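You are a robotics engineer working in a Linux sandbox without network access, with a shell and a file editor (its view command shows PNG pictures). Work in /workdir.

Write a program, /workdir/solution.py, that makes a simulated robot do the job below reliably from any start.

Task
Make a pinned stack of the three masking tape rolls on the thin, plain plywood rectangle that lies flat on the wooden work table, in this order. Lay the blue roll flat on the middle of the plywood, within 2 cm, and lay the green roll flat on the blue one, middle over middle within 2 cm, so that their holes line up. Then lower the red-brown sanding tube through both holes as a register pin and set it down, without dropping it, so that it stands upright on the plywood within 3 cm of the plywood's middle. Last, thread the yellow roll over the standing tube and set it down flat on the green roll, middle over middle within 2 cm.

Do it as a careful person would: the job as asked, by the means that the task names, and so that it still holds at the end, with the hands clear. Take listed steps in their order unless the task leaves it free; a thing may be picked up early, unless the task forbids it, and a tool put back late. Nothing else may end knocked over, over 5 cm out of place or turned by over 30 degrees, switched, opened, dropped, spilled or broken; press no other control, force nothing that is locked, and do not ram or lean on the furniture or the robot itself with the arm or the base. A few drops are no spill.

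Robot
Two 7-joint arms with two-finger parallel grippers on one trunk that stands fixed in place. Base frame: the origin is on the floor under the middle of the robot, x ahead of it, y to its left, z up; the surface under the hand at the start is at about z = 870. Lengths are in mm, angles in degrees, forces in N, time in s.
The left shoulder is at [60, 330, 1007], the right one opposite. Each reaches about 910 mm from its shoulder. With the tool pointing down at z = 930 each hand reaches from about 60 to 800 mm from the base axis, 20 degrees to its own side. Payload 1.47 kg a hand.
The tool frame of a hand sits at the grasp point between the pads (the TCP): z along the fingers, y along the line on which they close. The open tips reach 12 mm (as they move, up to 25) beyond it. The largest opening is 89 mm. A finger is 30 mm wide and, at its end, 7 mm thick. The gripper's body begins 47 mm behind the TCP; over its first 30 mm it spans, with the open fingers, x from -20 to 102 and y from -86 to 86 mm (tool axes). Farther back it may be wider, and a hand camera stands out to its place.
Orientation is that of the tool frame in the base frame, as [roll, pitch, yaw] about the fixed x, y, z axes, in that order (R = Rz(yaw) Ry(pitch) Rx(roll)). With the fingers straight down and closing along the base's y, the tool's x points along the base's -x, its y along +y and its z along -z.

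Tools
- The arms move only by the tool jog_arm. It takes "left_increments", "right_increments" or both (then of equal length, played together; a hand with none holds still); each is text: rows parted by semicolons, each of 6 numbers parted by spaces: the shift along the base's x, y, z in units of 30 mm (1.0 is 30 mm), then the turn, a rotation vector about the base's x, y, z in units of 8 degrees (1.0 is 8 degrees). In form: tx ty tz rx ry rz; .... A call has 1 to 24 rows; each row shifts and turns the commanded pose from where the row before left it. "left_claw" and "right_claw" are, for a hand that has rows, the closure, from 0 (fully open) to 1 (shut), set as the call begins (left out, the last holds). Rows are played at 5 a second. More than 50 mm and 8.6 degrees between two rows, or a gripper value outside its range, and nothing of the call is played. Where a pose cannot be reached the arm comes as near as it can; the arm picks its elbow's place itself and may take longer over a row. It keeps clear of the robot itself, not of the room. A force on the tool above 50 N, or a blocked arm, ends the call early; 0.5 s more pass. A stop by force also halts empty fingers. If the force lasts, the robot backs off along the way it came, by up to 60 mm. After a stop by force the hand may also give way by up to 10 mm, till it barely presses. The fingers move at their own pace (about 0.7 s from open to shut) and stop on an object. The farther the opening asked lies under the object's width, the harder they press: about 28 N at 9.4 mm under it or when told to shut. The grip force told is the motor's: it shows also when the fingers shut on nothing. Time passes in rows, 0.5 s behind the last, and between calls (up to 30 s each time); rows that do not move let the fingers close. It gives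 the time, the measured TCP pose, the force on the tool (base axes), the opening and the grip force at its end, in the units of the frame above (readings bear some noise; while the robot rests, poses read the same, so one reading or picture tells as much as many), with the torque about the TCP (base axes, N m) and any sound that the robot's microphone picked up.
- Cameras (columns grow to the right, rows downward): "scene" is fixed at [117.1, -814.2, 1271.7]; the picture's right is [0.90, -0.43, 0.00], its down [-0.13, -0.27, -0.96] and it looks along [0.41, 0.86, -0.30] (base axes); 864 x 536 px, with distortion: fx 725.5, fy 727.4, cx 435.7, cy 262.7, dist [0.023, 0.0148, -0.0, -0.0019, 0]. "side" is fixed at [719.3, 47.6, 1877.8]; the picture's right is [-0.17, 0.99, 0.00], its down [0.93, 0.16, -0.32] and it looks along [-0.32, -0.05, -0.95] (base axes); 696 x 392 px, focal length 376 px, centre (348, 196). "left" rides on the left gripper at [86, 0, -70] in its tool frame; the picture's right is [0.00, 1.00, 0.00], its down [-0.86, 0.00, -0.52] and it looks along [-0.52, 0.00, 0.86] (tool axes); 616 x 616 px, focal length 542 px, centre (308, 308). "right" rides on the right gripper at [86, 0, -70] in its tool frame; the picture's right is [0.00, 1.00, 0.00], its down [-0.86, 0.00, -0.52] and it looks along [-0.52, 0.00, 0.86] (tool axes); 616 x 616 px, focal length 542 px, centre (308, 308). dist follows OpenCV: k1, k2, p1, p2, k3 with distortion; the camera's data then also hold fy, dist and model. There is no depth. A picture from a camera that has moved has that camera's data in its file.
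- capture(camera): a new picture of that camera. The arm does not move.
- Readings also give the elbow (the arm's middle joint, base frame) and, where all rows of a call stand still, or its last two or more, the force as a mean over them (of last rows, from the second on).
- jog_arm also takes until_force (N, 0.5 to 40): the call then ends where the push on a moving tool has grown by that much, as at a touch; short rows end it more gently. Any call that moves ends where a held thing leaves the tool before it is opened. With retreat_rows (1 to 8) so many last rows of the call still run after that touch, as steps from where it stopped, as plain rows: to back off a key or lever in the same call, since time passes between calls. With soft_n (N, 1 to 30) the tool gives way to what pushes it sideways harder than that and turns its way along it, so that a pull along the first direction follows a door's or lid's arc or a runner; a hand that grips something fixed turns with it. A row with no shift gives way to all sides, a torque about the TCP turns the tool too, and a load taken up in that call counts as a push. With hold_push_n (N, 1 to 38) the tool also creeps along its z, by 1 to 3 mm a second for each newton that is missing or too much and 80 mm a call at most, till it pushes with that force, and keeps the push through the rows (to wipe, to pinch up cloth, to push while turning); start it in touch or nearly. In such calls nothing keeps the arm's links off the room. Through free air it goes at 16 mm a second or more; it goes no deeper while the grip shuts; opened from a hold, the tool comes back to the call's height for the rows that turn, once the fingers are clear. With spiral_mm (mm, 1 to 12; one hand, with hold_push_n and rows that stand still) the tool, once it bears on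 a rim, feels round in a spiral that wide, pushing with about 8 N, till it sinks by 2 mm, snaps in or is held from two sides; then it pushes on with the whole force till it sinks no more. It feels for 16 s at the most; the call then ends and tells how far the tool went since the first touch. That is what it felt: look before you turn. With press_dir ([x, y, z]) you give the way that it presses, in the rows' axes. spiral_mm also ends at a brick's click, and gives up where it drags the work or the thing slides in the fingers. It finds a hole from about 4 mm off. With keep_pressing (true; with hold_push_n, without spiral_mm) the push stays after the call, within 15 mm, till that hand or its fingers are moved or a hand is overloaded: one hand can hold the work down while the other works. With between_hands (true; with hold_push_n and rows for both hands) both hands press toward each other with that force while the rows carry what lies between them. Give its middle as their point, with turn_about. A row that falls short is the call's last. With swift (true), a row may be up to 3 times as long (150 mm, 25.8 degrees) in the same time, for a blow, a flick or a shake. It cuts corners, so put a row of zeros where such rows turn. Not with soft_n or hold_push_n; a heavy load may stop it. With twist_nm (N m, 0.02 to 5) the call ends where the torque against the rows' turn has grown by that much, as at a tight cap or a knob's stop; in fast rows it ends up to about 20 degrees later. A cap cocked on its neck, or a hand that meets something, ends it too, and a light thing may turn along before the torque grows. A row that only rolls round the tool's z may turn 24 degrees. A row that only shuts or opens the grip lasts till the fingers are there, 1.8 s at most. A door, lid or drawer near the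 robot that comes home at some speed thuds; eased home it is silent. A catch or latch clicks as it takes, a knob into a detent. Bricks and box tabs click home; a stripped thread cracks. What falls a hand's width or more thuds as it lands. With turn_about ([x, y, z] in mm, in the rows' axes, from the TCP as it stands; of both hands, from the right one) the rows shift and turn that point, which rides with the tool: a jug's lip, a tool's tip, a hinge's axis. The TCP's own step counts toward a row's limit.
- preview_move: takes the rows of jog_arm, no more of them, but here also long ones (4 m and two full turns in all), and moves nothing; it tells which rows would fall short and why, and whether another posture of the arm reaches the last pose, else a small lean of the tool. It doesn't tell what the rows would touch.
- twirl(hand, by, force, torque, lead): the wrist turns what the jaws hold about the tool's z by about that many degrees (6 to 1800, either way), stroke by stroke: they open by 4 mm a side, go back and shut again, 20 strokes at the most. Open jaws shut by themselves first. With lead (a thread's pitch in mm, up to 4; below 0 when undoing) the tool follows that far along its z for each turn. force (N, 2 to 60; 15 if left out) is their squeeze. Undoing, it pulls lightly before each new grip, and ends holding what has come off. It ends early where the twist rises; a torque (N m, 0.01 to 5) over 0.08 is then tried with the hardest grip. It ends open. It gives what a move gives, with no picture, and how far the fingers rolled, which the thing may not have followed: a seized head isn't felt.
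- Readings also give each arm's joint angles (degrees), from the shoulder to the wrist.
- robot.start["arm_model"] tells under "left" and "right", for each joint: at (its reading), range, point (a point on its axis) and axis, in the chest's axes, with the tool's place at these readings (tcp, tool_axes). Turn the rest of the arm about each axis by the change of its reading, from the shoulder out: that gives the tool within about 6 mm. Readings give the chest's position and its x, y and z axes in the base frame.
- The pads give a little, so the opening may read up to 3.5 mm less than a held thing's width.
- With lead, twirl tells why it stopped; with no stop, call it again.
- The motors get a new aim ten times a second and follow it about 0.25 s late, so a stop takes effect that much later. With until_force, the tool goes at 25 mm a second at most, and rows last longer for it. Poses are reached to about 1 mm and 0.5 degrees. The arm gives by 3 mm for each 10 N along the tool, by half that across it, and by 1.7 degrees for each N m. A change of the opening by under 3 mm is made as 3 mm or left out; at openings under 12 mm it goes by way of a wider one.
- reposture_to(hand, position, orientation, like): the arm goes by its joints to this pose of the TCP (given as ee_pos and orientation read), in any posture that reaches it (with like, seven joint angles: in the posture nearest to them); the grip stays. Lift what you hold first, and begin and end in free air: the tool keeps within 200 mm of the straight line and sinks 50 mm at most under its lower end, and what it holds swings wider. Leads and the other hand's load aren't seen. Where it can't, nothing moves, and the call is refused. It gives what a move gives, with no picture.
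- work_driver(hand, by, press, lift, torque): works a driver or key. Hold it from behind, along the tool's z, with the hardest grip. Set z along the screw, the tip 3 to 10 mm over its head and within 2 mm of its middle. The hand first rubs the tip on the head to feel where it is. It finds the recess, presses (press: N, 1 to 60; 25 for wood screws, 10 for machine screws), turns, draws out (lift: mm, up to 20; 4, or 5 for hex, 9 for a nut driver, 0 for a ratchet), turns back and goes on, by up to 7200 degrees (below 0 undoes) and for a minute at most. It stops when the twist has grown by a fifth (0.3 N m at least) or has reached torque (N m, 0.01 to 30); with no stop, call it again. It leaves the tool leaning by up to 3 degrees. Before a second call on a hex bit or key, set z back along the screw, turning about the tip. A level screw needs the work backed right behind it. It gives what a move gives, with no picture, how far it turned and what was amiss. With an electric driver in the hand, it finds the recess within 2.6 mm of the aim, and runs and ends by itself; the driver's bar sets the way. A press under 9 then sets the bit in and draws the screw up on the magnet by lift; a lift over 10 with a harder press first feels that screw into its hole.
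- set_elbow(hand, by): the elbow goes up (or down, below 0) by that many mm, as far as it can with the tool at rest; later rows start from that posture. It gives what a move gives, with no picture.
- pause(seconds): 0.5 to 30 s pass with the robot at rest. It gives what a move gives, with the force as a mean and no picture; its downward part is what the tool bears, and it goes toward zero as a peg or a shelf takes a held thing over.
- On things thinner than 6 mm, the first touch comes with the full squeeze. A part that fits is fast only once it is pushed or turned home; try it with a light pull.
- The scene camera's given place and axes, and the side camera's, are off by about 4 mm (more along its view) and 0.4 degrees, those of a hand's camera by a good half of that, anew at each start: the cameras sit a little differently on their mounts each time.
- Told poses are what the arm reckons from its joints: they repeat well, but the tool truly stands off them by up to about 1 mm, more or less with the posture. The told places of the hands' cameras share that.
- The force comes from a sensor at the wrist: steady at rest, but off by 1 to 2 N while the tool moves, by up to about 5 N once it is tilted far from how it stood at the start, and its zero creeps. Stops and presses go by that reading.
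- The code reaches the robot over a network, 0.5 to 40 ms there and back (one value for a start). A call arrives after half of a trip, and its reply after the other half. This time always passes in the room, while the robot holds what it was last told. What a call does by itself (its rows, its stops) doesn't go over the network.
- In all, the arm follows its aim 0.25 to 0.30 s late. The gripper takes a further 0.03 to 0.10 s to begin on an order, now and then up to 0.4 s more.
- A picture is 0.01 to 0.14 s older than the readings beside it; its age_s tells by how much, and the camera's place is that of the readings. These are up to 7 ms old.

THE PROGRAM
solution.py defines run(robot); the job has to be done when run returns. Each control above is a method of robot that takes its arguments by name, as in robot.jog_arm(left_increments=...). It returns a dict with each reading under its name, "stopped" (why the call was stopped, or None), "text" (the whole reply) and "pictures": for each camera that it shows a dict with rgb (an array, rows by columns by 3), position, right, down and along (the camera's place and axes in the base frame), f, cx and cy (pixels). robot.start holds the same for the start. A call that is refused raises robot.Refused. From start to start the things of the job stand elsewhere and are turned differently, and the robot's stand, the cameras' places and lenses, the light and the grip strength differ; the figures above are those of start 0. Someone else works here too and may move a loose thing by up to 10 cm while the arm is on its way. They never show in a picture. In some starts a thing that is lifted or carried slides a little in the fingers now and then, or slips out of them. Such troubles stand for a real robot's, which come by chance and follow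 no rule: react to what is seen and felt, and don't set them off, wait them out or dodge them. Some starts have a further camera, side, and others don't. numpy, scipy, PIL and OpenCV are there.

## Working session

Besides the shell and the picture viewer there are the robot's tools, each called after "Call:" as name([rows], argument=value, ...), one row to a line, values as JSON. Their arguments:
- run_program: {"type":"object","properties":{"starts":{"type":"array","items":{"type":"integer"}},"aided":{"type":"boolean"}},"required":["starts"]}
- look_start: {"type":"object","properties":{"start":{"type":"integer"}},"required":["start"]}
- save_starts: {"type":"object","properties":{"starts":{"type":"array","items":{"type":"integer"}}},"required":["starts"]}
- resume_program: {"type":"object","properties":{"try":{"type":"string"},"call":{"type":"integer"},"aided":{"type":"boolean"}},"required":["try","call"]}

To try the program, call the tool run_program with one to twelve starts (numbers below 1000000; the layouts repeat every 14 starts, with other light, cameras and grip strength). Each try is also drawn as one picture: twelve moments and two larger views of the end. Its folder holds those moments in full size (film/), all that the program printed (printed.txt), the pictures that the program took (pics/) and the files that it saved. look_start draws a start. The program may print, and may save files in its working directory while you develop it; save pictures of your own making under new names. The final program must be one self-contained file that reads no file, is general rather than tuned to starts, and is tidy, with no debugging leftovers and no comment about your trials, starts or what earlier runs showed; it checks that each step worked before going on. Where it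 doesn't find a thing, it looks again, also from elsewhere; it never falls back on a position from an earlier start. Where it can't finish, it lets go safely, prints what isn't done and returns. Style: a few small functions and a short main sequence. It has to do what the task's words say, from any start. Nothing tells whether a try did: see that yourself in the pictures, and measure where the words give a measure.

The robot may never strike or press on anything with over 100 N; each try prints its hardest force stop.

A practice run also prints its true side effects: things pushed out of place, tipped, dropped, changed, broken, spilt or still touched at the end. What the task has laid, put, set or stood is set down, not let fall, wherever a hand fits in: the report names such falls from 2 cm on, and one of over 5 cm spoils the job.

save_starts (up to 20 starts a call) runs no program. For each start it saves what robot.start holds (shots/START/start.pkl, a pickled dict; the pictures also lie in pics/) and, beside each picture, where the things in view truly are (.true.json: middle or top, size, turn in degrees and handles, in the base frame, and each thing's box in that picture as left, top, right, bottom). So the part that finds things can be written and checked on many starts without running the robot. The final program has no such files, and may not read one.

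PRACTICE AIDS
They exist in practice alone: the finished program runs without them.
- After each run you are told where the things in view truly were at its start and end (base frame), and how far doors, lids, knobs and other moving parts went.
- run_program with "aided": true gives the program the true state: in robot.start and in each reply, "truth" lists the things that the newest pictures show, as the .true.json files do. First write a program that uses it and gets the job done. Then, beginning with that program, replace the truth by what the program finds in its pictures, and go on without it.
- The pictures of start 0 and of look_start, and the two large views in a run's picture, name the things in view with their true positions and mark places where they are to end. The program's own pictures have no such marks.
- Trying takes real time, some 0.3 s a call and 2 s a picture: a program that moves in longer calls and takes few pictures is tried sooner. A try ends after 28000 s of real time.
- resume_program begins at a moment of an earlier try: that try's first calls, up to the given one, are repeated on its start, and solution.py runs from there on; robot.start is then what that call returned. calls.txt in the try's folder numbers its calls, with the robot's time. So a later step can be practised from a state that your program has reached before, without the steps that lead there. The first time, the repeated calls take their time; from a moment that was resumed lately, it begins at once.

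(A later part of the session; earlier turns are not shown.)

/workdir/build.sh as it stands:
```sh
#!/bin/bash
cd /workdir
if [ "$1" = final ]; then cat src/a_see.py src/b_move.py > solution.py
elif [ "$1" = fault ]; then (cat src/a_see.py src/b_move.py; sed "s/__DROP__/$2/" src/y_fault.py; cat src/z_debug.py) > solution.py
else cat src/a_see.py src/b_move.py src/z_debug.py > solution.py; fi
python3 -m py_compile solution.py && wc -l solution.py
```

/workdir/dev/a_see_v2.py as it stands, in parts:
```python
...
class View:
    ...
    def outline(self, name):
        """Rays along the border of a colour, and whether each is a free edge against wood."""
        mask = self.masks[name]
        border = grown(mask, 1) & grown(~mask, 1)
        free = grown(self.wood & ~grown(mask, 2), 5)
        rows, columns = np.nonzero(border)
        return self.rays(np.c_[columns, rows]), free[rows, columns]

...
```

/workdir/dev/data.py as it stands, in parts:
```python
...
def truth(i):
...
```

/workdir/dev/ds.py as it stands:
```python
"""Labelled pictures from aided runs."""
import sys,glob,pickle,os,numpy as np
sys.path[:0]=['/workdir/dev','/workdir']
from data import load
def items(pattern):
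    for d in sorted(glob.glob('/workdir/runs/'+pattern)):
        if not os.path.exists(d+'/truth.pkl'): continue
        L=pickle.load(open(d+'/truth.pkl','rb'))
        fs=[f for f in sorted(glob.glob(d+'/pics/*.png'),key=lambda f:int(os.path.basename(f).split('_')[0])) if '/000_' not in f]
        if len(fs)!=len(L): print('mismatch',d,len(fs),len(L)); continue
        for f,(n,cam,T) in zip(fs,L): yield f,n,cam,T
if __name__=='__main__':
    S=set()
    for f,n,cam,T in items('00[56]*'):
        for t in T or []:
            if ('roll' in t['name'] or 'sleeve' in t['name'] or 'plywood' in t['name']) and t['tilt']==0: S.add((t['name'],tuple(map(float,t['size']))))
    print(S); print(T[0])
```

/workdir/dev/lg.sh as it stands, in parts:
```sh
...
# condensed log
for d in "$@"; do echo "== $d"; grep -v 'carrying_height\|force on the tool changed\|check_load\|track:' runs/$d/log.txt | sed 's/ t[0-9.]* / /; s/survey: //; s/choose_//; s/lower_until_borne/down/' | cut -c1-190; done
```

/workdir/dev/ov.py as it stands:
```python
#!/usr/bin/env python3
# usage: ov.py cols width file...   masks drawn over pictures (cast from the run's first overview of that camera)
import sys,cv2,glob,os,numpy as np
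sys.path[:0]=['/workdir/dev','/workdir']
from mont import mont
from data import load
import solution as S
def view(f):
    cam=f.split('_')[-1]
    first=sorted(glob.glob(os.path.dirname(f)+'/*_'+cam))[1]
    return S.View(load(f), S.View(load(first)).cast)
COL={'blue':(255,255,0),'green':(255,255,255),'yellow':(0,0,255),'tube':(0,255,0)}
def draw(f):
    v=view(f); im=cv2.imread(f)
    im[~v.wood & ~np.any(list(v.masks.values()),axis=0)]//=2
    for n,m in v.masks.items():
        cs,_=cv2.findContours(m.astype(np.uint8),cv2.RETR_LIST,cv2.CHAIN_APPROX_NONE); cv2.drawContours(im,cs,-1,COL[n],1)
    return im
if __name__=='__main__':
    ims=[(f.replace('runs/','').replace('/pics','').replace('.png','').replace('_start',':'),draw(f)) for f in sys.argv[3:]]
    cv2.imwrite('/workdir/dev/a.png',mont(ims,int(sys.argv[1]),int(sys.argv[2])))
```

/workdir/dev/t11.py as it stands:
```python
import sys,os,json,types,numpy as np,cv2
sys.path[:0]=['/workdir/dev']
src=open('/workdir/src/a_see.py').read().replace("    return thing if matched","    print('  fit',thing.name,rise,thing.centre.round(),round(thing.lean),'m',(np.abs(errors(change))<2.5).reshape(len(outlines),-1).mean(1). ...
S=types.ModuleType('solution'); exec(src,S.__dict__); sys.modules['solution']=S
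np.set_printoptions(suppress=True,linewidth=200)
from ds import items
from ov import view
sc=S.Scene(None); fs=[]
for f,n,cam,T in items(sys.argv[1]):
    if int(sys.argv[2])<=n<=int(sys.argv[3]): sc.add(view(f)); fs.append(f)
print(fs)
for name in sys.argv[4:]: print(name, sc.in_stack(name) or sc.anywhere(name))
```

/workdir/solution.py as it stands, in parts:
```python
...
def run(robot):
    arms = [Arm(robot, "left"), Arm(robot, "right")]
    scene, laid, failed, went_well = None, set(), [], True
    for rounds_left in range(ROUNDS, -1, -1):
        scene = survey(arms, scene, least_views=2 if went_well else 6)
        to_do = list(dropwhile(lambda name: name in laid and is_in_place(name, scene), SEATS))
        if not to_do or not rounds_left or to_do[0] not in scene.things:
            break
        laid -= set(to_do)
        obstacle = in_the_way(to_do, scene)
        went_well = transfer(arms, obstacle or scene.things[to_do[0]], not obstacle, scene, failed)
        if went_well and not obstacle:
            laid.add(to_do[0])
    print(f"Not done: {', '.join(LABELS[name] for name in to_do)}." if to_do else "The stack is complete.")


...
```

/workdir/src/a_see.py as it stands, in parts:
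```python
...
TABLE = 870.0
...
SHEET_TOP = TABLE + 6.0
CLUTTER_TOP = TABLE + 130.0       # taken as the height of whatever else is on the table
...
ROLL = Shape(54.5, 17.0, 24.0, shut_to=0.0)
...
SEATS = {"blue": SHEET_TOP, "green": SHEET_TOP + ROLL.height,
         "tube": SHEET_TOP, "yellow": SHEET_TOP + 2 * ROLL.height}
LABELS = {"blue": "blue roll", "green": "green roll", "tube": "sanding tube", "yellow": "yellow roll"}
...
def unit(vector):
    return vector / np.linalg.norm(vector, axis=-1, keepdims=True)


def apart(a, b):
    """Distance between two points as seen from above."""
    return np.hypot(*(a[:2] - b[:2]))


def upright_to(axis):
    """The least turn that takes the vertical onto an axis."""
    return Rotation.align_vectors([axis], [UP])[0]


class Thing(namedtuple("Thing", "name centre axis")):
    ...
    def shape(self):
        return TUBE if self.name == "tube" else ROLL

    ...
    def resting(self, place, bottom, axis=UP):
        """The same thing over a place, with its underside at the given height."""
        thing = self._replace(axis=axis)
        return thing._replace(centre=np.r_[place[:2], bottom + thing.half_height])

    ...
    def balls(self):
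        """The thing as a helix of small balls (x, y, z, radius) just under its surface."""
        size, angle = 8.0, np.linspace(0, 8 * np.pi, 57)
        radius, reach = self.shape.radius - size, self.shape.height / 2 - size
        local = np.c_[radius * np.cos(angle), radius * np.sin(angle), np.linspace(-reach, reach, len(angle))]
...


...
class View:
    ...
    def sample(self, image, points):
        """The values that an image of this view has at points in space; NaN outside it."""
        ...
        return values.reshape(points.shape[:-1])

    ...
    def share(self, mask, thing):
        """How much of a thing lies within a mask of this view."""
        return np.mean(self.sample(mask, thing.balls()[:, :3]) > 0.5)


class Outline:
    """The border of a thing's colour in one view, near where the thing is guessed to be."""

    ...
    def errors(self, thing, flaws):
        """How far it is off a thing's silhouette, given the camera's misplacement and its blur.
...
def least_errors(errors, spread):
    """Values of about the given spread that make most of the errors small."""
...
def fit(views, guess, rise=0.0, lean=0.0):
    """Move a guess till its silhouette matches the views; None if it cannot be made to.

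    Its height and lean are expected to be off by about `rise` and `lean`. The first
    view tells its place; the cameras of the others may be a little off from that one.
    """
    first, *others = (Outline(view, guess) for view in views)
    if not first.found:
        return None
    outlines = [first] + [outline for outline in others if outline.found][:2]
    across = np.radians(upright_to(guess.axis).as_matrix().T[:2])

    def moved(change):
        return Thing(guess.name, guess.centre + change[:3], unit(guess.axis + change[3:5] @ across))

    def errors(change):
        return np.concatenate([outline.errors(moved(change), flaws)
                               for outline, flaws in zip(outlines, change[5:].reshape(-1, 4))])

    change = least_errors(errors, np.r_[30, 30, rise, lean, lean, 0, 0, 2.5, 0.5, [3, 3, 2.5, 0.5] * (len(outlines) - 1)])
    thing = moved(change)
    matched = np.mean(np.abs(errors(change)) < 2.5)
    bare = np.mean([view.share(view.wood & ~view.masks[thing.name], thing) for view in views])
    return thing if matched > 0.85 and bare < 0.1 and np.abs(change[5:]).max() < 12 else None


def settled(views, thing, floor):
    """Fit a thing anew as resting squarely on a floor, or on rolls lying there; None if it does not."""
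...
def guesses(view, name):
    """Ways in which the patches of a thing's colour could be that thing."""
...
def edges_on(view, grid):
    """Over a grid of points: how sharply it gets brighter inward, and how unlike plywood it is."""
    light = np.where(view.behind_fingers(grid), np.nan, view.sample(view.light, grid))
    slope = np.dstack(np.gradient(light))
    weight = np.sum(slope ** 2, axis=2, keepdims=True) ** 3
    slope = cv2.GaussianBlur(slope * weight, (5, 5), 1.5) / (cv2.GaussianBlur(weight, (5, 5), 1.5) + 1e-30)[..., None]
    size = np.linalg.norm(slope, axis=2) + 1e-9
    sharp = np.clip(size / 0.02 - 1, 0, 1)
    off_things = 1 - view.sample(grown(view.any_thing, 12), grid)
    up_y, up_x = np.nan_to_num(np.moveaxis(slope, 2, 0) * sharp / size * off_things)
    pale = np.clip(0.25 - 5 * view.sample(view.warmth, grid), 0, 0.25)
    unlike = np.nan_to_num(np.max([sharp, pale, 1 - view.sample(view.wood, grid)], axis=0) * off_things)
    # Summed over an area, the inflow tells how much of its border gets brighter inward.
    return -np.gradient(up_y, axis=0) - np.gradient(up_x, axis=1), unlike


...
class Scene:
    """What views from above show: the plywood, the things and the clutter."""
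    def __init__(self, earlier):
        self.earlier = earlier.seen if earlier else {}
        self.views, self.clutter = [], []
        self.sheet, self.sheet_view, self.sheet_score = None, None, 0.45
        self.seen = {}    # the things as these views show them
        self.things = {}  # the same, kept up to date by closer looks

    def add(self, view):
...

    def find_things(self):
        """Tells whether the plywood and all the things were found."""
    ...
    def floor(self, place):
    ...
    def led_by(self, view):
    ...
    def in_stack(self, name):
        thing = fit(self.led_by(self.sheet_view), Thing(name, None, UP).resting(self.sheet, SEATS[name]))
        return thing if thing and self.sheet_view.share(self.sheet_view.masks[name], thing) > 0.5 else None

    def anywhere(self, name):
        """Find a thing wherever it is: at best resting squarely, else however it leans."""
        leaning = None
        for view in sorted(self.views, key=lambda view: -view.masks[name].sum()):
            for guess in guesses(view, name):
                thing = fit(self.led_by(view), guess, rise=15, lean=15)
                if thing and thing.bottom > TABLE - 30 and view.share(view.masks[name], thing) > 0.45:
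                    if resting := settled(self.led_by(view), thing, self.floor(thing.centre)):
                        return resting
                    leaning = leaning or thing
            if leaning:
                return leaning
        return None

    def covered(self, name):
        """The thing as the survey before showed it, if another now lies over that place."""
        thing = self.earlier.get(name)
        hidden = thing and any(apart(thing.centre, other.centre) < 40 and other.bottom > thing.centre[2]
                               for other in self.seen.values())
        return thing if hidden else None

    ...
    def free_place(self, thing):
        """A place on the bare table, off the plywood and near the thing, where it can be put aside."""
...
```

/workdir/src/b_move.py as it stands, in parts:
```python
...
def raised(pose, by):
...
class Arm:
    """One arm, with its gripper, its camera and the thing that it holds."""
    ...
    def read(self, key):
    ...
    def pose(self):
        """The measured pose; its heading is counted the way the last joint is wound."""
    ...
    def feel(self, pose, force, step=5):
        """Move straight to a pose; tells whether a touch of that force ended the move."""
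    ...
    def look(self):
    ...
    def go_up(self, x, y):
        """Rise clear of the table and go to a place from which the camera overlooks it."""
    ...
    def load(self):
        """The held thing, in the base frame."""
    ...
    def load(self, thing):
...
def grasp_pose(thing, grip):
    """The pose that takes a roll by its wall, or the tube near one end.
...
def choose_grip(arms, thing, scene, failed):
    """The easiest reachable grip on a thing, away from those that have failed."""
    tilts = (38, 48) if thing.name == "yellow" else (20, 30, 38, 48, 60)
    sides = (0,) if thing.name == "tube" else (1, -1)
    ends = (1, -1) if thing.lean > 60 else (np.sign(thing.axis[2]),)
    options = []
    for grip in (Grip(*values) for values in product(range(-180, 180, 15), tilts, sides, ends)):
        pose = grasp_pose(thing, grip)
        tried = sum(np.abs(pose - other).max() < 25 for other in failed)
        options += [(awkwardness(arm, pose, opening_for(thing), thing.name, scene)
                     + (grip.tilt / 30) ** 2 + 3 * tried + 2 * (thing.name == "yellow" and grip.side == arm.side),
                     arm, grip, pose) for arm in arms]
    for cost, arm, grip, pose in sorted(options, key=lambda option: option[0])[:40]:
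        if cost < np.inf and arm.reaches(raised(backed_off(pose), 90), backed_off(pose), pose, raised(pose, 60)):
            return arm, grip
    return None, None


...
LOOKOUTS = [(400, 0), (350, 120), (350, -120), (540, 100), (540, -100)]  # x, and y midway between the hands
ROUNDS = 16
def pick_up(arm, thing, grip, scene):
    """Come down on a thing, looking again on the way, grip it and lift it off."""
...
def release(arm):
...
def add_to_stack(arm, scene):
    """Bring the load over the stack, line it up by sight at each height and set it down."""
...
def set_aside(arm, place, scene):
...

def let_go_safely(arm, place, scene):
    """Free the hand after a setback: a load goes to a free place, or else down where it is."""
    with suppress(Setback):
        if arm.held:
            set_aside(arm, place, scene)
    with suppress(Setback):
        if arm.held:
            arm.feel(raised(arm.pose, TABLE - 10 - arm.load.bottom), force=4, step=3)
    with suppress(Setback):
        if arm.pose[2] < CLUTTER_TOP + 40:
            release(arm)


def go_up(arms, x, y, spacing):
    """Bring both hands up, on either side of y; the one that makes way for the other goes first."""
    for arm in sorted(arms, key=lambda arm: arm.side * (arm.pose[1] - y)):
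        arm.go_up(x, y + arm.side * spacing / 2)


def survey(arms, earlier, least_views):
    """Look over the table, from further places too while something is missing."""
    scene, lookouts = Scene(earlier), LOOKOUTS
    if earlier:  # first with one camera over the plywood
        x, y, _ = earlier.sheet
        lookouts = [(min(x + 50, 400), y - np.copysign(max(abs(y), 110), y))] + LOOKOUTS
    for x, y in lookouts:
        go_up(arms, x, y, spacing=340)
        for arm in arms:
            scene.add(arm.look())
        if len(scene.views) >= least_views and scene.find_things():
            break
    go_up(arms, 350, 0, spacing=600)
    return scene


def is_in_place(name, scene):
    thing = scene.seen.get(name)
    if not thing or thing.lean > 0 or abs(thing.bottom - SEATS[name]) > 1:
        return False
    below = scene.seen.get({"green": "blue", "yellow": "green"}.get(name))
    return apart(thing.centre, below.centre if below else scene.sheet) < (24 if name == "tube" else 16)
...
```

View /workdir/dev/a.png

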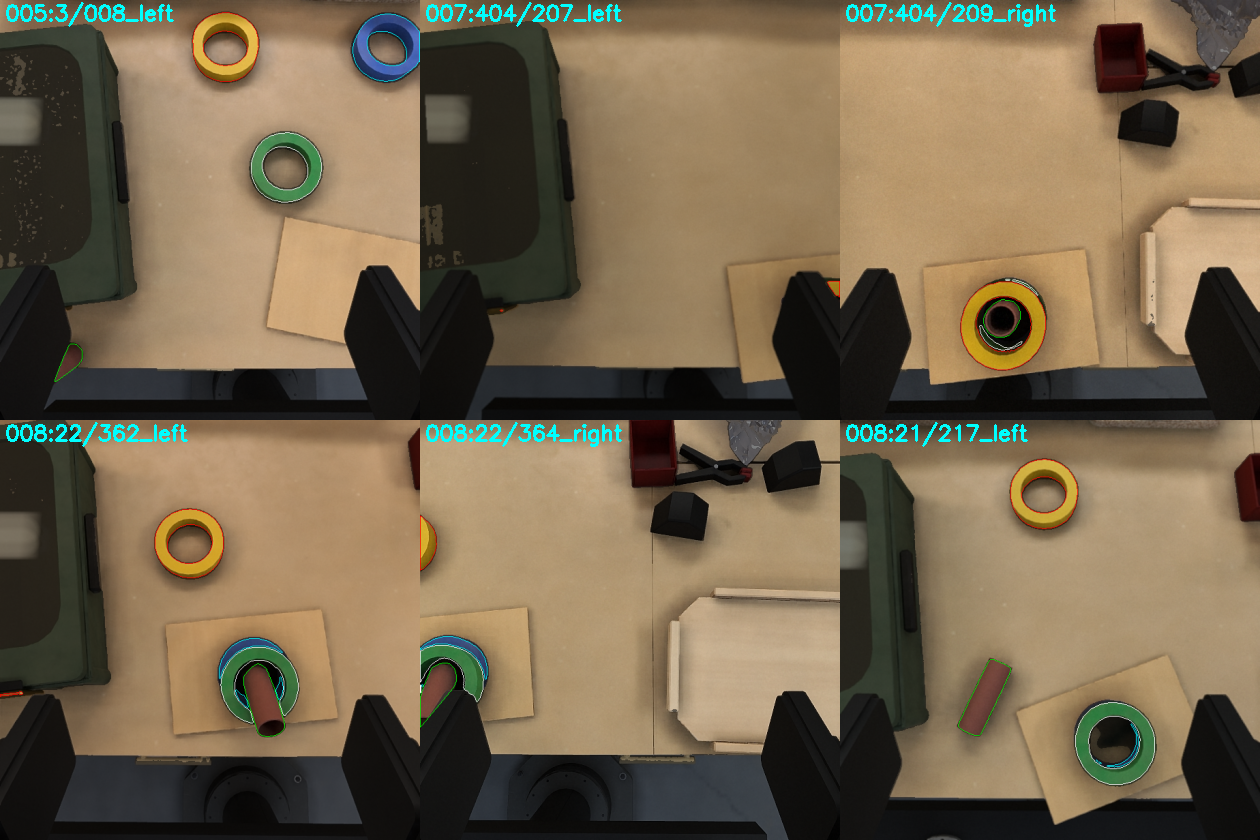

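```bash
cd /workdir; export OMP_NUM_THREADS=1; python3 - <<'E'
p='src/a_see.py'; s=open(p).read()
a=s.index('    first, *others = (Outline'); b=s.index('    def errors(change):')
s=s[:a]+'''    others = [view for view in views[1:] if view.shows(guess) > 0.4]
    outlines = [Outline(view, guess) for view in views[:1] + others[:2]]
    if not all(outline.found for outline in outlines):
        return None
    across = np.radians(upright_to(guess.axis).as_matrix().T[:2])

    def moved(change):
        axis = unit(guess.axis + change[3:5] @ across)
        return guess.resting(guess.centre + change[:3], guess.bottom + change[2], axis)

'''+s[b:]
s=s.replace('''        return np.mean(self.sample(mask, thing.balls()[:, :3]) > 0.5)
''','''        return np.mean(self.sample(mask, thing.balls()[:, :3]) > 0.5)

    def shows(self, thing):
        return self.share(self.masks[thing.name], thing)
''')
s=s.replace("self.sheet_view.share(self.sheet_view.masks[name], thing)","self.sheet_view.shows(thing)").replace("view.share(view.masks[name], thing)","view.shows(thing)")
open(p,'w').write(s)
E
./build.sh; python3 dev/t11.py 007_start404 172 177 yellow; python3 dev/t11.py 008_start22 318 322 tube;  python3 dev/t10.py '008*'
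```

```text
888 solution.py
['/workdir/runs/007_start404/pics/207_left.png', '/workdir/runs/007_start404/pics/209_right.png']
  fit yellow 0.0 [347. -75. 936.] 0 m [1.] bare [np.float64(0.0), np.float64(0.0)] [ 0.   0.  -2.1  0.7]
yellow Thing(name='yellow', centre=array([347.33226655, -75.03039247, 936.        ]), axis=array([0., 0., 1.]))
['/workdir/runs/008_start22/pics/362_left.png', '/workdir/runs/008_start22/pics/364_right.png']
  fit tube 0.0 [429.  56. 931.] 0 m [0.88] bare [np.float64(0.0), np.float64(0.0)] [ 0.   0.  -1.5  1.1]
tube Thing(name='tube', centre=array([429.18436091,  55.55962866, 931.        ]), axis=array([0., 0., 1.]))
008_start20 #39 v2 blue [ 537. -118.  886.] err[ 3.  0. -4.] lean 0/4
008_start20 #237 v2 yellow [499. -14. 886.] err[1. 0. 7.] lean 4/4
008_start21 #125 v2 green [405.  48. 898.] err[ 2.  2. -4.] lean 19/18
008_start21 #188 v2 tube [368. 238. 889.] err[ 3.  4. -0.] lean 90/90
008_start21 #202 v2 tube [368. 238. 889.] err[ 3.  4. -0.] lean 90/90
008_start21 #216 v2 tube [368. 238. 889.] err[ 3.  4. -0.] lean 90/90
008_start21 #228 v1 tube [368. 238. 889.] err[ 3.  5. -0.] lean 90/90
008_start21 #244 v2 tube [368. 238. 889.] err[ 3.  4. -0.] lean 90/90
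008_start21 #258 v2 tube [368. 238. 889.] err[ 3.  4. -0.] lean 90/90
008_start21 #276 v2 tube [368. 238. 889.] err[ 3.  3. -0.] lean 90/90
008_start21 #290 v1 tube [368. 238. 889.] err[ 3.  5. -0.] lean 90/90
008_start21 #304 v1 tube [368. 238. 889.] err[ 3.  4. -0.] lean 90/90
008_start21 #320 v2 tube [368. 238. 889.] err[ 3.  4. -0.] lean 90/90
008_start21 #342 v1 MISSING {'blue', 'tube', 'green', 'yellow'}
008_start21 #356 v4 MISSING {'blue'}; tube [368. 238. 889.] err[ 2.  4. -0.] lean 90/90
008_start22 #257 v2 yellow [490.  69. 921.] err[-2. -1.  2.] lean 45/46; tube [419.  48. 930.] err[-4. -0. 20.] lean 29/41
008_start22 #277 v2 yellow [490.  69. 921.] err[-2. -1.  8.] lean 45/46; tube [419.  48. 930.] err[-4.  0. 22.] lean 30/41
008_start22 #308 v2 tube [411.  49. 927.] err[18.  6.  4.] lean 0/48
008_start22 #322 v2 tube [411.  49. 927.] err[18.  7.  4.] lean 0/48
008_start22 #336 v2 tube [411.  49. 927.] err[-4.  1. 30.] lean 31/48
008_start22 #350 v2 tube [411.  49. 927.] err[-4.  2. 32.] lean 31/48
008_start22 #364 v2 tube [411.  49. 927.] err[19.  5.  4.] lean 0/48
008_start22 #378 v2 tube [411.  49. 927.] err[18.  7.  4.] lean 0/48
008_start22 #392 v2 tube [411.  49. 927.] err[-4.  2. 30.] lean 31/48
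008_start23 #259 v2 yellow [420. -91. 919.] err[ 1. -2.  5.] lean 41/41
008_start20: 10 surveys worst 4.2 t5.4 | 008_start21: 18 surveys worst 5.7 t7.6 | 008_start22: 17 surveys worst 4.0 t4.9 | 008_start23: 10 surveys worst 5.4 t4.8
```

```bash
cd /workdir; export OMP_NUM_THREADS=1; python3 - <<'E'
p='src/a_see.py'; s=open(p).read()
a=s.index('        leaning = None\n'); b=s.index('    def covered(')
s=s[:a]+'''        leaning = []
        for view in sorted(self.views, key=lambda view: -view.masks[name].sum()):
            for guess in guesses(view, name):
                thing = fit(self.led_by(view), guess, rise=15, lean=15)
                if thing and thing.bottom > TABLE - 30 and view.shows(thing) > 0.45:
                    if resting := settled(self.led_by(view), thing, self.floor(thing.centre)):
                        return resting
                    leaning.append(thing)
            if leaning:
                return min(leaning, key=lambda thing: abs(thing.bottom - SHEET_TOP))
        return None

'''+s[b:]
open(p,'w').write(s)
E
./build.sh; python3 dev/t11.py 008_start22 332 336 tube;  python3 dev/t10.py '008_start2[23]'
```

```text
888 solution.py
['/workdir/runs/008_start22/pics/377_left.png', '/workdir/runs/008_start22/pics/379_right.png']
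  fit tube 0.0 [429.  56. 931.] 0 m [0.91 0.77] bare [np.float64(0.0), np.float64(0.0)] [ 0.   0.  -2.5  1.1 -6.6 -7.3 -2.4  0.6]
  fit tube 15 [407.  50. 957.] 31 m [0.99 0.98] bare [np.float64(0.0), np.float64(0.0)] [ 0.   0.   0.   0.1  1.5  0.4 -0.5  0.7]
  fit tube 15 [414.  49. 928.] 71 m [1.] bare [np.float64(0.0), np.float64(0.0)] [ 0.   0.  -1.3  1.3]
  fit tube 15 [411.  49. 938.] 46 m [1. 1.] bare [np.float64(0.0), np.float64(0.0)] [ 0.   0.   0.5  0.4  0.1  6.2 -0.9  0.1]
  fit tube 15 [413.  48. 931.] 85 m [0.99 0.91] bare [np.float64(0.0), np.float64(0.0)] [ 0.   0.  -1.   0.9  4.7 -1.1  0.5  1.2]
tube Thing(name='tube', centre=array([411.22315532,  48.82113066, 938.04403561]), axis=array([-0.70919371, -0.11174682,  0.69610124]))
008_start22 #257 v2 yellow [490.  69. 921.] err[-2. -1.  2.] lean 45/46; tube [419.  48. 930.] err[ 3. -1. -4.] lean 54/41
008_start22 #277 v2 yellow [490.  69. 921.] err[-2. -1.  4.] lean 45/46; tube [419.  48. 930.] err[ 0. -0.  7.] lean 40/41
008_start22 #308 v2 tube [411.  49. 927.] err[18.  6.  4.] lean 0/48
008_start22 #322 v2 tube [411.  49. 927.] err[18.  7.  4.] lean 0/48
008_start22 #336 v2 tube [411.  49. 927.] err[ 0. -0. 11.] lean 46/48
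008_start22 #350 v2 tube [411.  49. 927.] err[-0. -0.  9.] lean 46/48
008_start22 #364 v2 tube [411.  49. 927.] err[19.  5.  4.] lean 0/48
008_start22 #378 v2 tube [411.  49. 927.] err[18.  7.  4.] lean 0/48
008_start22 #392 v2 tube [411.  49. 927.] err[-0. -0.  8.] lean 44/48
008_start23 #259 v2 yellow [420. -91. 919.] err[-2. -5.  6.] lean 56/41
008_start22: 17 surveys worst 4.0 t5.2 | 008_start23: 10 surveys worst 5.4 t3.6
```

```bash
cd /workdir; sed -i 's/key=lambda thing: abs(thing.bottom - SHEET_TOP))/key=lambda thing: thing.bottom > SHEET_TOP + 15)/' src/a_see.py; ./build.sh; sed -i 's/scene, laid, failed, went_well = None, set(), \[\], True/scene, laid, failed, went_well = None, {"blue", "green"}, [], False/; s/self.earlier = earlier.seen if earlier else {}/self.earlier = earlier.seen if earlier else {"blue": Thing("blue", np.array([310., 55, 888]), UP)}/' solution.py; sed -n '176,186p' runs/008_start21/calls.txt
```

```text
888 solution.py
176 255.2 s preview_move
177 257.0 s jog_arm
178 258.0 s jog_arm
179 258.9 s jog_arm
180 259.9 s pause
181 260.9 s jog_arm
182 262.4 s jog_arm
183 266.0 s jog_arm
184 267.5 s jog_arm
185 268.5 s pause
186 268.5 s capture
```

Call:
resume_program(try="008_start21", call=190, aided=true)

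```text
start 21: the program ran to its end; ended at 411 s after 98 calls; force stops 0; side effects: sanding sleeve tipped; picture: runs/009_start21/film.png
truly, at the start (base frame, mm): masking tape roll middle [697.0, -56.0, 882.0], turned 37.0 degrees; plywood template middle [309.0, 47.0, 873.0], turned 110.0 degrees; masking tape roll middle [524.0, 84.0, 882.0], turned -94.0 degrees; sanding sleeve middle [480.0, 272.0, 925.0], turned -145.0 degrees; masking tape roll middle [694.0, 153.0, 882.0], turned 134.0 degrees; routing jig middle [345.0, -430.0, 895.0], turned 88.0 degrees; hold-down block middle [590.0, -250.0, 900.0], turned -100.0 degrees; wide parts organizer second latch middle [313.0, 423.0, 963.0], turned to 0.0 degrees (shut 0.0, open 55.0); spring clamp middle [680.0, -309.0, 879.0], turned 170.0 degrees; hold-down block middle [675.0, -440.0, 900.0], turned 100.0 degrees; parts tub middle [700.0, -205.0, 895.0], turned 93.0 degrees; upper parts organizer second latch middle [345.0, 595.0, 1078.0], turned to 0.0 degrees (shut 0.0, open 55.0)
truly, at the end (base frame, mm): masking tape roll middle [308.0, 51.0, 888.0], turned 18.0 degrees; plywood template middle [309.0, 47.0, 873.0], turned 111.0 degrees; masking tape roll middle [307.0, 52.0, 912.0], turned -159.0 degrees; sanding sleeve middle [313.0, 52.0, 931.0], turned 54.0 degrees; masking tape roll middle [303.0, 44.0, 936.0], turned 135.0 degrees; upper parts organizer second latch middle [345.0, 595.0, 1078.0], turned to 0.0 degrees (shut 0.0, open 55.0); wide parts organizer second latch middle [313.0, 423.0, 963.0], turned to 0.0 degrees (shut 0.0, open 55.0)
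truly, parts that move: wide parts organizer second latch turns from 0 (shut) to 55 (open) degrees: 0 at the start, 0 to 0 on the way, 0 at the end; upper parts organizer second latch turns from 0 (shut) to 55 (open) degrees: 0 at the start, 0 to 0 on the way, 0 at the end; wide parts organizer lid turns from 0 (shut) to 110 (open) degrees: -0 at the start, -0 to -0 on the way, -0 at the end; upper parts organizer lid turns from 0 (shut) to 110 (open) degrees: -0 at the start, -0 to -0 on the way, -0 at the end; work table middle upper drawer slides from 0 (shut) to 320 (open) mm: 0 at the start, 0 to 0 on the way, 0 at the end; work table left upper drawer slides from 0 (shut) to 320 (open) mm: 0 at the start, 0 to 0 on the way, 0 at the end
The stack is complete.
```

```bash
cd /workdir; grep -v carrying_h runs/009_start21/log.txt | sed 's/ t[0-9.]* / /' | cut -c1-200 | head -24; python3 - <<'E'
import pickle
L=pickle.load(open('/workdir/runs/009_start21/truth.pkl','rb'))
print([t for t in L[-2][2]+L[-1][2] if 'sleeve' in t['name']][:1])
E
ls runs/009_start21/film
```

```text
#20 survey: sheet [312.   50.4 876. ] 0.94 views 6 yellow[698 155 882]0; tube[371 242 888]90; green[308 55 912]0; blue[310 55 888]0
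#21 choose_grip: tube left (0, 48, 0, -1)
#25 track: tube[371 239 888] lean90.0 err[3.4 1.4 -0.5] tilt90
#28 track: tube[370 241 888] lean90.0 err[1.6 3.0 -0.5] tilt90
#33 check_load: tube[370 244 914] lean89.9 err[0.3 2.5 -0.4] tilt90 held[-22.1 -2.7 37.2] w36.8 g22.2
#34 choose_heading: 10
#38 check_load: tube[317 54 999] lean0.3 err[0.8 2.2 -0.8] tilt180 held[-21.7 -2.3 37.7] w36.8 g22.9
#38 track: green[308 55 912] lean0.0 err[0.5 3.0 0.0] tilt0
#42 check_load: tube[315 54 994] lean0.2 err[0.5 2.3 -0.5] tilt180 held[-22.0 -2.1 37.4] w36.8 g22.8
#42 track: green[307 55 912] lean0.0 err[0.3 2.9 0.0] tilt0
#46 check_load: tube[314 55 945] lean0.2 err[0.9 3.1 -0.2] tilt180 held[-22.0 -2.4 37.4] w36.8 g23.1
   #47 stopped: stopped in row 12 (left hand): the force on the tool changed by as much as  F [0.0, 0.3, 1.0] w 36.8 []
#47 lower_until_borne: bottom-seat -0.6 J[10 -49 58 154 -8 41 79]
#59 survey: sheet [312.  51. 876.] 0.80 views 2 yellow[698 156 882]0; tube[315 56 931]0; green[307 55 912]0; blue[310 55 888]0
#60 choose_grip: yellow left (-15, 38, -1, 1)
#64 track: yellow[697 155 882] lean0.0 err[3.0 1.9 0.0] tilt0
#67 track: yellow[697 155 882] lean0.0 err[2.7 2.0 0.0] tilt0
#72 check_load: yellow[702 156 907] lean0.1 err[3.0 2.0 -0.7] tilt1 held[-3.3 -47.2 24.4] w18.4 g28.2
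#73 choose_heading: -10
#77 check_load: yellow[308 47 1017] lean0.3 err[2.5 2.4 -1.1] tilt1 held[-3.4 -47.1 24.4] w18.4 g28.0
#77 track: tube[315 54 931] lean0.0 err[2.3 2.1 0.0] tilt180
#81 check_load: yellow[307 47 1011] lean0.4 err[3.0 2.7 -0.9] tilt0 held[-3.5 -47.0 24.3] w18.4 g27.6
#81 track: tube[315 54 931] lean0.0 err[2.1 2.4 0.0] tilt180
#85 check_load: yellow[307 47 949] lean0.4 err[2.8 2.7 -0.5] tilt1 held[-3.6 -47.2 24.2] w18.4 g27.5
[{'name': 'sanding sleeve', 'centre': [313.0, 52.0, 931.0], 'size': [37.0, 37.0, 110.0], 'yaw': 54.0, 'tilt': 180, 'foot_top_z': [876.0, 986.0]}]
00_0s.png
01_30s.png
02_49s.png
03_77s.png
04_94s.png
05_124s.png
06_146s.png
07_190s.png
08_226s.png
09_284s.png
10_341s.png
11_411s.png
```

View /workdir/runs/009_start21/film.png

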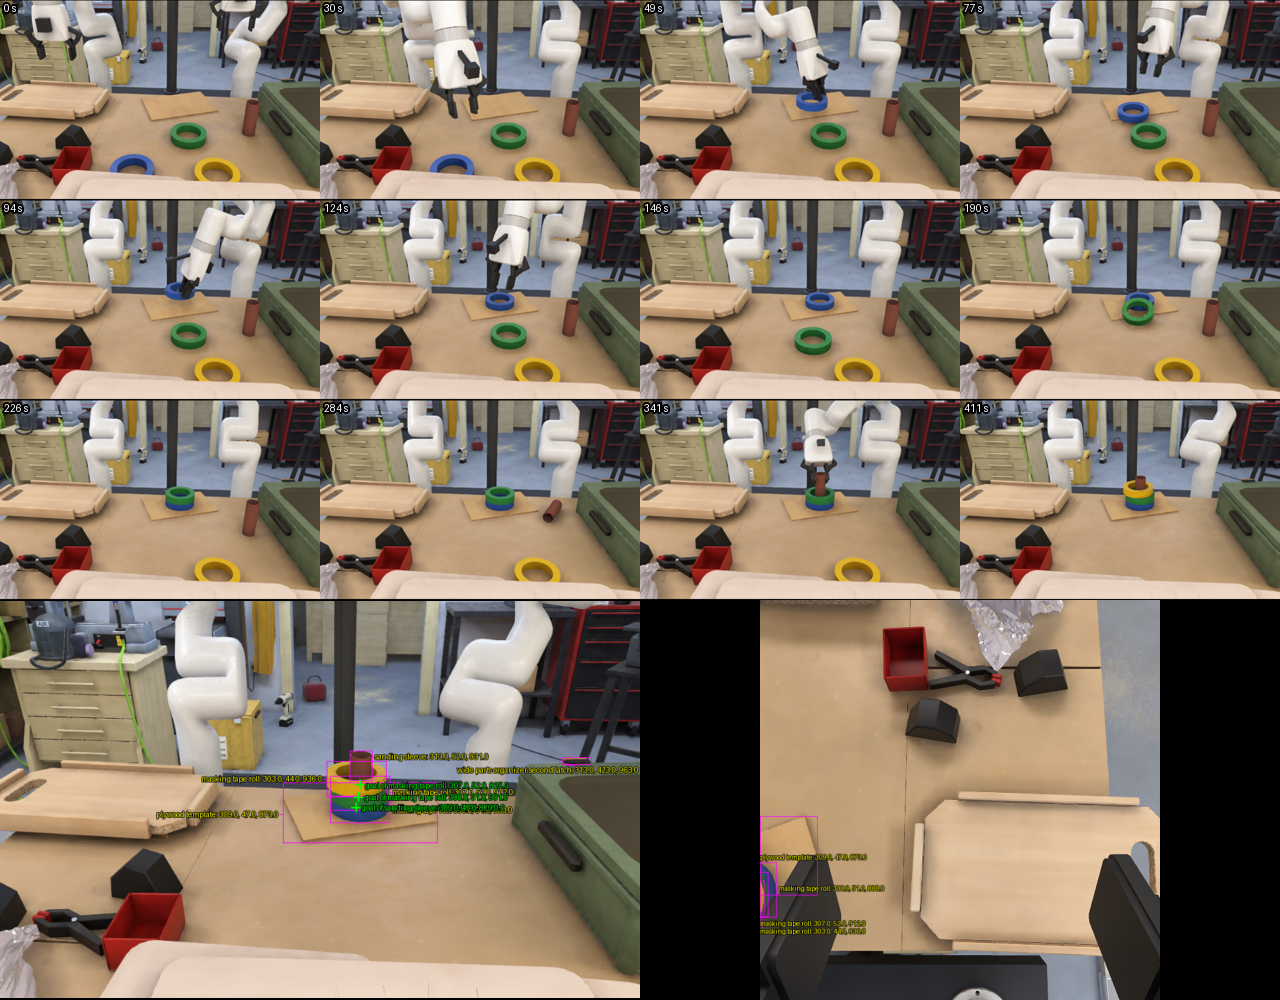

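```bash
cd /workdir; ./build.sh; sed -i 's/scene, laid, failed, went_well = None, set(), \[\], True/scene, laid, failed, went_well = None, {"blue", "green"}, [], False/; s/self.earlier = earlier.seen if earlier else {}/self.earlier = earlier.seen if earlier else {"blue": Thing("blue", np.array([446., 54, 888]), UP)}/' solution.py
```

```text
888 solution.py
```

Call:
resume_program(try="008_start22", call=259, aided=true)

```text
start 22: the program ran to its end; ended at 607 s after 134 calls; force stops 0; side effects: none; picture: runs/010_start22/film.png
truly, at the start (base frame, mm): masking tape roll middle [655.0, -153.0, 882.0], turned -118.0 degrees; plywood template middle [449.0, 60.0, 873.0], turned -84.0 degrees; masking tape roll middle [620.0, 14.0, 882.0], turned -179.0 degrees; sanding sleeve middle [554.0, 228.0, 925.0], turned -89.0 degrees; masking tape roll middle [688.0, 175.0, 882.0], turned 121.0 degrees; routing jig middle [445.0, -480.0, 895.0], turned 88.0 degrees; wide parts organizer second latch middle [413.0, 373.0, 963.0], turned to 0.0 degrees (shut 0.0, open 55.0); upper parts organizer second latch middle [445.0, 545.0, 1078.0], turned to 0.0 degrees (shut 0.0, open 55.0); work table middle upper drawer middle [488.0, 190.0, 713.0], slid to 0.0 (shut 0.0, open 320.0); hold-down block middle [775.0, -490.0, 900.0], turned 100.0 degrees
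truly, at the end (base frame, mm): masking tape roll middle [445.0, 55.0, 888.0], turned -97.0 degrees; plywood template middle [449.0, 60.0, 873.0], turned -84.0 degrees; masking tape roll middle [438.0, 48.0, 912.0], turned -174.0 degrees; sanding sleeve middle [444.0, 47.0, 931.0], turned -75.0 degrees; masking tape roll middle [434.0, 41.0, 936.0], turned 106.0 degrees; upper parts organizer second latch middle [445.0, 545.0, 1078.0], turned to 0.0 degrees (shut 0.0, open 55.0); wide parts organizer second latch middle [413.0, 373.0, 963.0], turned to 0.0 degrees (shut 0.0, open 55.0)
truly, parts that move: wide parts organizer second latch turns from 0 (shut) to 55 (open) degrees: 0 at the start, 0 to 0 on the way, 0 at the end; upper parts organizer second latch turns from 0 (shut) to 55 (open) degrees: 0 at the start, 0 to 0 on the way, 0 at the end; work table middle upper drawer slides from 0 (shut) to 320 (open) mm: 0 at the start, 0 to 0 on the way, 0 at the end; work table left upper drawer slides from 0 (shut) to 320 (open) mm: 0 at the start, 0 to 0 on the way, 0 at the end; work table left lower drawer slides from 0 (shut) to 320 (open) mm: 0 at the start, 0 to 0 on the way, 0 at the end; work table middle lower drawer slides from 0 (shut) to 320 (open) mm: 0 at the start, 0 to 0 on the way, 0 at the end; wide parts organizer lid turns from 0 (shut) to 110 (open) degrees: -0 at the start, -0 to -0 on the way, -0 at the end; upper parts organizer lid turns from 0 (shut) to 110 (open) degrees: -0 at the start, -0 to -0 on the way, -0 at the end
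The stack is complete.
```

```bash
cd /workdir; grep -v 'carrying_h\|force on the tool changed' runs/010_start22/log.txt | sed 's/ t[0-9.]* / /' | cut -c1-170 | head -44
```

```text
#26 survey: sheet [448.   57.1 876. ] 0.71 views 8 yellow[492 68 926]45; tube[424 47 938]43; green[439 50 912]0; blue[446 54 888]0
#27 choose_grip: yellow left (-90, 38, -1, 1)
#31 track: yellow[491 69 923] lean45.5 err[0.8 0.1 2.3] tilt46
#34 track: yellow[490 69 921] lean45.4 err[-0.4 0.1 0.2] tilt46
#39 check_load: yellow[489 65 946] lean45.4 err[-1.0 -1.7 0.6] tilt46 held[-6.9 -41.6 23.7] w15.2 g27.6
#40 choose_heading: -20
#44 lower_until_borne: bottom-seat -1.0 J[62 19 -38 123 59 7 -47]
#56 survey: sheet [448.   59.5 876. ] 0.77 views 2 yellow[646 158 882]0; tube[419 47 936]41; green[436 46 912]0; blue[446 54 888]0
#57 choose_grip: tube right (15, 20, 0, 1)
#61 track: tube[418 48 934] lean39.8 err[0.1 0.7 4.5] tilt42
#64 track: tube[417 48 936] lean40.7 err[-0.8 1.2 6.2] tilt42
#69 check_load: tube[422 51 960] lean40.5 err[2.8 1.9 6.0] tilt42 held[-7.7 -1.3 48.6] w36.7 g23.2
#70 choose_heading: 40
#74 check_load: tube[440 44 1000] lean0.2 err[1.4 3.1 2.5] tilt1 held[-10.5 -1.3 47.6] w36.7 g23.5
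#74 track: green[438 50 912] lean0.0 err[-0.0 1.0 0.0] tilt0
#78 check_load: tube[444 49 994] lean0.5 err[1.1 3.5 2.2] tilt2 held[-10.9 -1.5 47.4] w36.7 g23.0
#78 track: green[438 50 912] lean0.0 err[0.2 1.1 0.0] tilt0
#82 check_load: tube[445 50 946] lean0.2 err[0.8 3.0 2.5] tilt1 held[-11.3 -1.8 47.3] w36.7 g23.4
#83 lower_until_borne: bottom-seat 2.7 J[30 -1 14 122 -2 38 6]
#95 survey: sheet [448.   59.1 876. ] 0.81 views 2 yellow[646 158 882]0; tube[442 48 931]0; green[436 46 912]0; blue[446 54 888]0
#96 choose_grip: yellow left (0, 38, -1, 1)
#100 track: yellow[647 160 882] lean0.0 err[-1.1 -1.1 0.0] tilt0
#103 track: yellow[647 160 882] lean0.0 err[-0.7 -0.6 0.0] tilt0
#108 check_load: yellow[647 160 907] lean0.1 err[0.4 -0.7 -0.4] tilt1 held[-7.2 -43.4 21.4] w20.0 g28.1
#109 choose_heading: -30
#113 check_load: yellow[433 43 1016] lean0.2 err[-0.2 -1.2 -0.7] tilt1 held[-6.8 -43.2 21.6] w20.0 g28.3
#113 track: tube[443 45 931] lean0.0 err[-0.6 -2.3 0.0] tilt0
#117 check_load: yellow[434 40 1012] lean0.5 err[-0.4 -1.3 -0.6] tilt1 held[-7.0 -43.5 21.6] w20.0 g27.9
#117 track: tube[444 44 931] lean0.0 err[-0.4 -2.6 0.0] tilt0
#121 check_load: yellow[435 40 949] lean0.2 err[0.5 -0.9 -0.8] tilt1 held[-6.4 -43.9 22.0] w20.0 g28.0
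#122 lower_until_borne: bottom-seat -0.7 J[162 34 -111 147 61 18 -27]
#134 survey: sheet [448.   58.3 876. ] 0.75 views 2 yellow[432 39 936]0; tube[443 46 931]0; green[436 46 912]0; blue[446 54 888]0
The stack is complete.
# lowest elbows {'left': [-147.1, 228.9, 1196.0], 'right': [-114.1, -200.8, 1210.9]}
```

```bash
cd /workdir; python3 - <<'E'
p='src/b_move.py'; s=open(p).read()
a=s.index('def let_go_safely(')
s=s[:a]+'''def let_go_safely(arm, place, scene):
    """Free the hand after a setback: a load goes to a free place, or else down where it is."""
    setbacks = suppress(Setback, arm.robot.Refused)
    with setbacks:
        if arm.held:
            set_aside(arm, place, scene)
    with setbacks:
        if arm.held:
            arm.feel(raised(arm.pose, TABLE - 10 - arm.load.bottom), force=4, step=3)
    with setbacks:
        if arm.held or arm.pose[2] < CLUTTER_TOP + 40:
            release(arm)


def transfer(arms, thing, to_stack, scene, failed):
    """Take a thing to the stack, or else aside; tells whether it was set down there."""
    arm, grip = choose_grip(arms, thing, scene, failed)
    if not arm:
        print(f"Setback: no hand can get at the {LABELS[thing.name]}.")
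        return False
    try:
        pick_up(arm, thing, grip, scene)
        if to_stack:
            add_to_stack(arm, scene)
        else:
            set_aside(arm, scene.free_place(thing), scene)
        return True
    except (Setback, arm.robot.Refused) as setback:
        print(f"Setback: {setback}.")
        failed.append(grasp_pose(thing, grip))
        let_go_safely(arm, scene.free_place(thing), scene)
        return False


def raise_hands(arms, x, y, spacing):
    """Bring the hands up on either side of y; the one that makes way for the other goes first."""
    for arm in sorted(arms, key=lambda arm: arm.side * (arm.pose[1] - y)):
        arm.go_up(x, y + arm.side * spacing / 2)


def survey(arms, earlier, thorough):
    """Look over the table, from further places too if thorough or while something is missing."""
    scene, lookouts = Scene(earlier), LOOKOUTS
    if earlier:  # first with one camera over the plywood
        x, y, _ = earlier.sheet
        lookouts = [(min(x + 50, 400), y - np.copysign(max(abs(y), 110), y))] + LOOKOUTS
    for count, (x, y) in enumerate(lookouts, 1):
        raise_hands(arms, x, y, spacing=340)
        for arm in arms:
            scene.add(arm.look())
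        if count >= (3 if thorough else 1) and scene.find_things():
            break
    raise_hands(arms, 350, 0, spacing=600)
    return scene


def is_in_place(name, scene):
    thing = scene.seen.get(name)
    if not thing or thing.lean > 0 or abs(thing.bottom - SEATS[name]) > 1:
        return False
    below = scene.seen.get({"green": "blue", "yellow": "green"}.get(name))
    return apart(thing.centre, below.centre if below else scene.sheet) < (24 if name == "tube" else 16)


def in_the_way(to_do, scene):
    """The last thing of the later steps that lies at the stack or on the next thing."""
    first = scene.things[to_do[0]]
    for thing in filter(None, map(scene.things.get, reversed(to_do[1:]))):
        on_first = thing.bottom > first.centre[2] and apart(thing.centre, first.centre) < 100
        if on_first or apart(thing.centre, scene.sheet) < thing.shape.radius + ROLL.radius + 15:
            return thing
    return None


def report(to_do, scene):
    if to_do and to_do[0] not in scene.things:
        print(f"The {LABELS[to_do[0]] if scene.sheet_view else 'plywood'} was not found.")
    print(f"Not done: {', '.join(LABELS[name] for name in to_do)}." if to_do else "The stack is complete.")


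def run(robot):
    arms = [Arm(robot, "left"), Arm(robot, "right")]
    scene, laid, failed, went_well = None, set(), [], True
    for rounds_left in range(ROUNDS, -1, -1):
        scene = survey(arms, scene, thorough=not went_well)
        to_do = list(dropwhile(lambda name: name in laid and is_in_place(name, scene), SEATS))
        if not to_do or not rounds_left or to_do[0] not in scene.things:
            break
        laid -= set(to_do)
        obstacle = in_the_way(to_do, scene)
        went_well = transfer(arms, obstacle or scene.things[to_do[0]], not obstacle, scene, failed)
        if went_well and not obstacle:
            laid.add(to_do[0])
    report(to_do, scene)
'''
s=s.replace('''    """The easiest reachable grip on a thing, away from those that have failed."""''','''    """The arm and the grip that get at a thing most easily, away from the poses that have failed."""''')
open(p,'w').write(s)
p='src/a_see.py'; s=open(p).read()
s=s.replace('''    change = least_errors(errors, np.r_[30, 30, rise, lean, lean, 0, 0, 2.5, 0.5, [3, 3, 2.5, 0.5] * (len(outlines) - 1)])
''','''    camera_flaws = [0, 0, 2.5, 0.5] + [3, 3, 2.5, 0.5] * (len(outlines) - 1)
    change = least_errors(errors, np.r_[30, 30, rise, lean, lean, camera_flaws])
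''')
s=s.replace('''    slope = cv2.GaussianBlur(slope * weight, (5, 5), 1.5) / (cv2.GaussianBlur(weight, (5, 5), 1.5) + 1e-30)[..., None]
''','''    total = cv2.GaussianBlur(weight, (5, 5), 1.5)[..., None] + 1e-30
    slope = cv2.GaussianBlur(slope * weight, (5, 5), 1.5) / total
''')
open(p,'w').write(s)
E
./build.sh; awk 'length>116' src/a_see.py src/b_move.py; python3 -m pyflakes solution.py 2>/dev/null | head
```

```text
897 solution.py
        way = np.linspace(arm.pose_for(arm.load.centre, height, arm.pose[3]), arm.pose_for(place, height, heading), 25)
```

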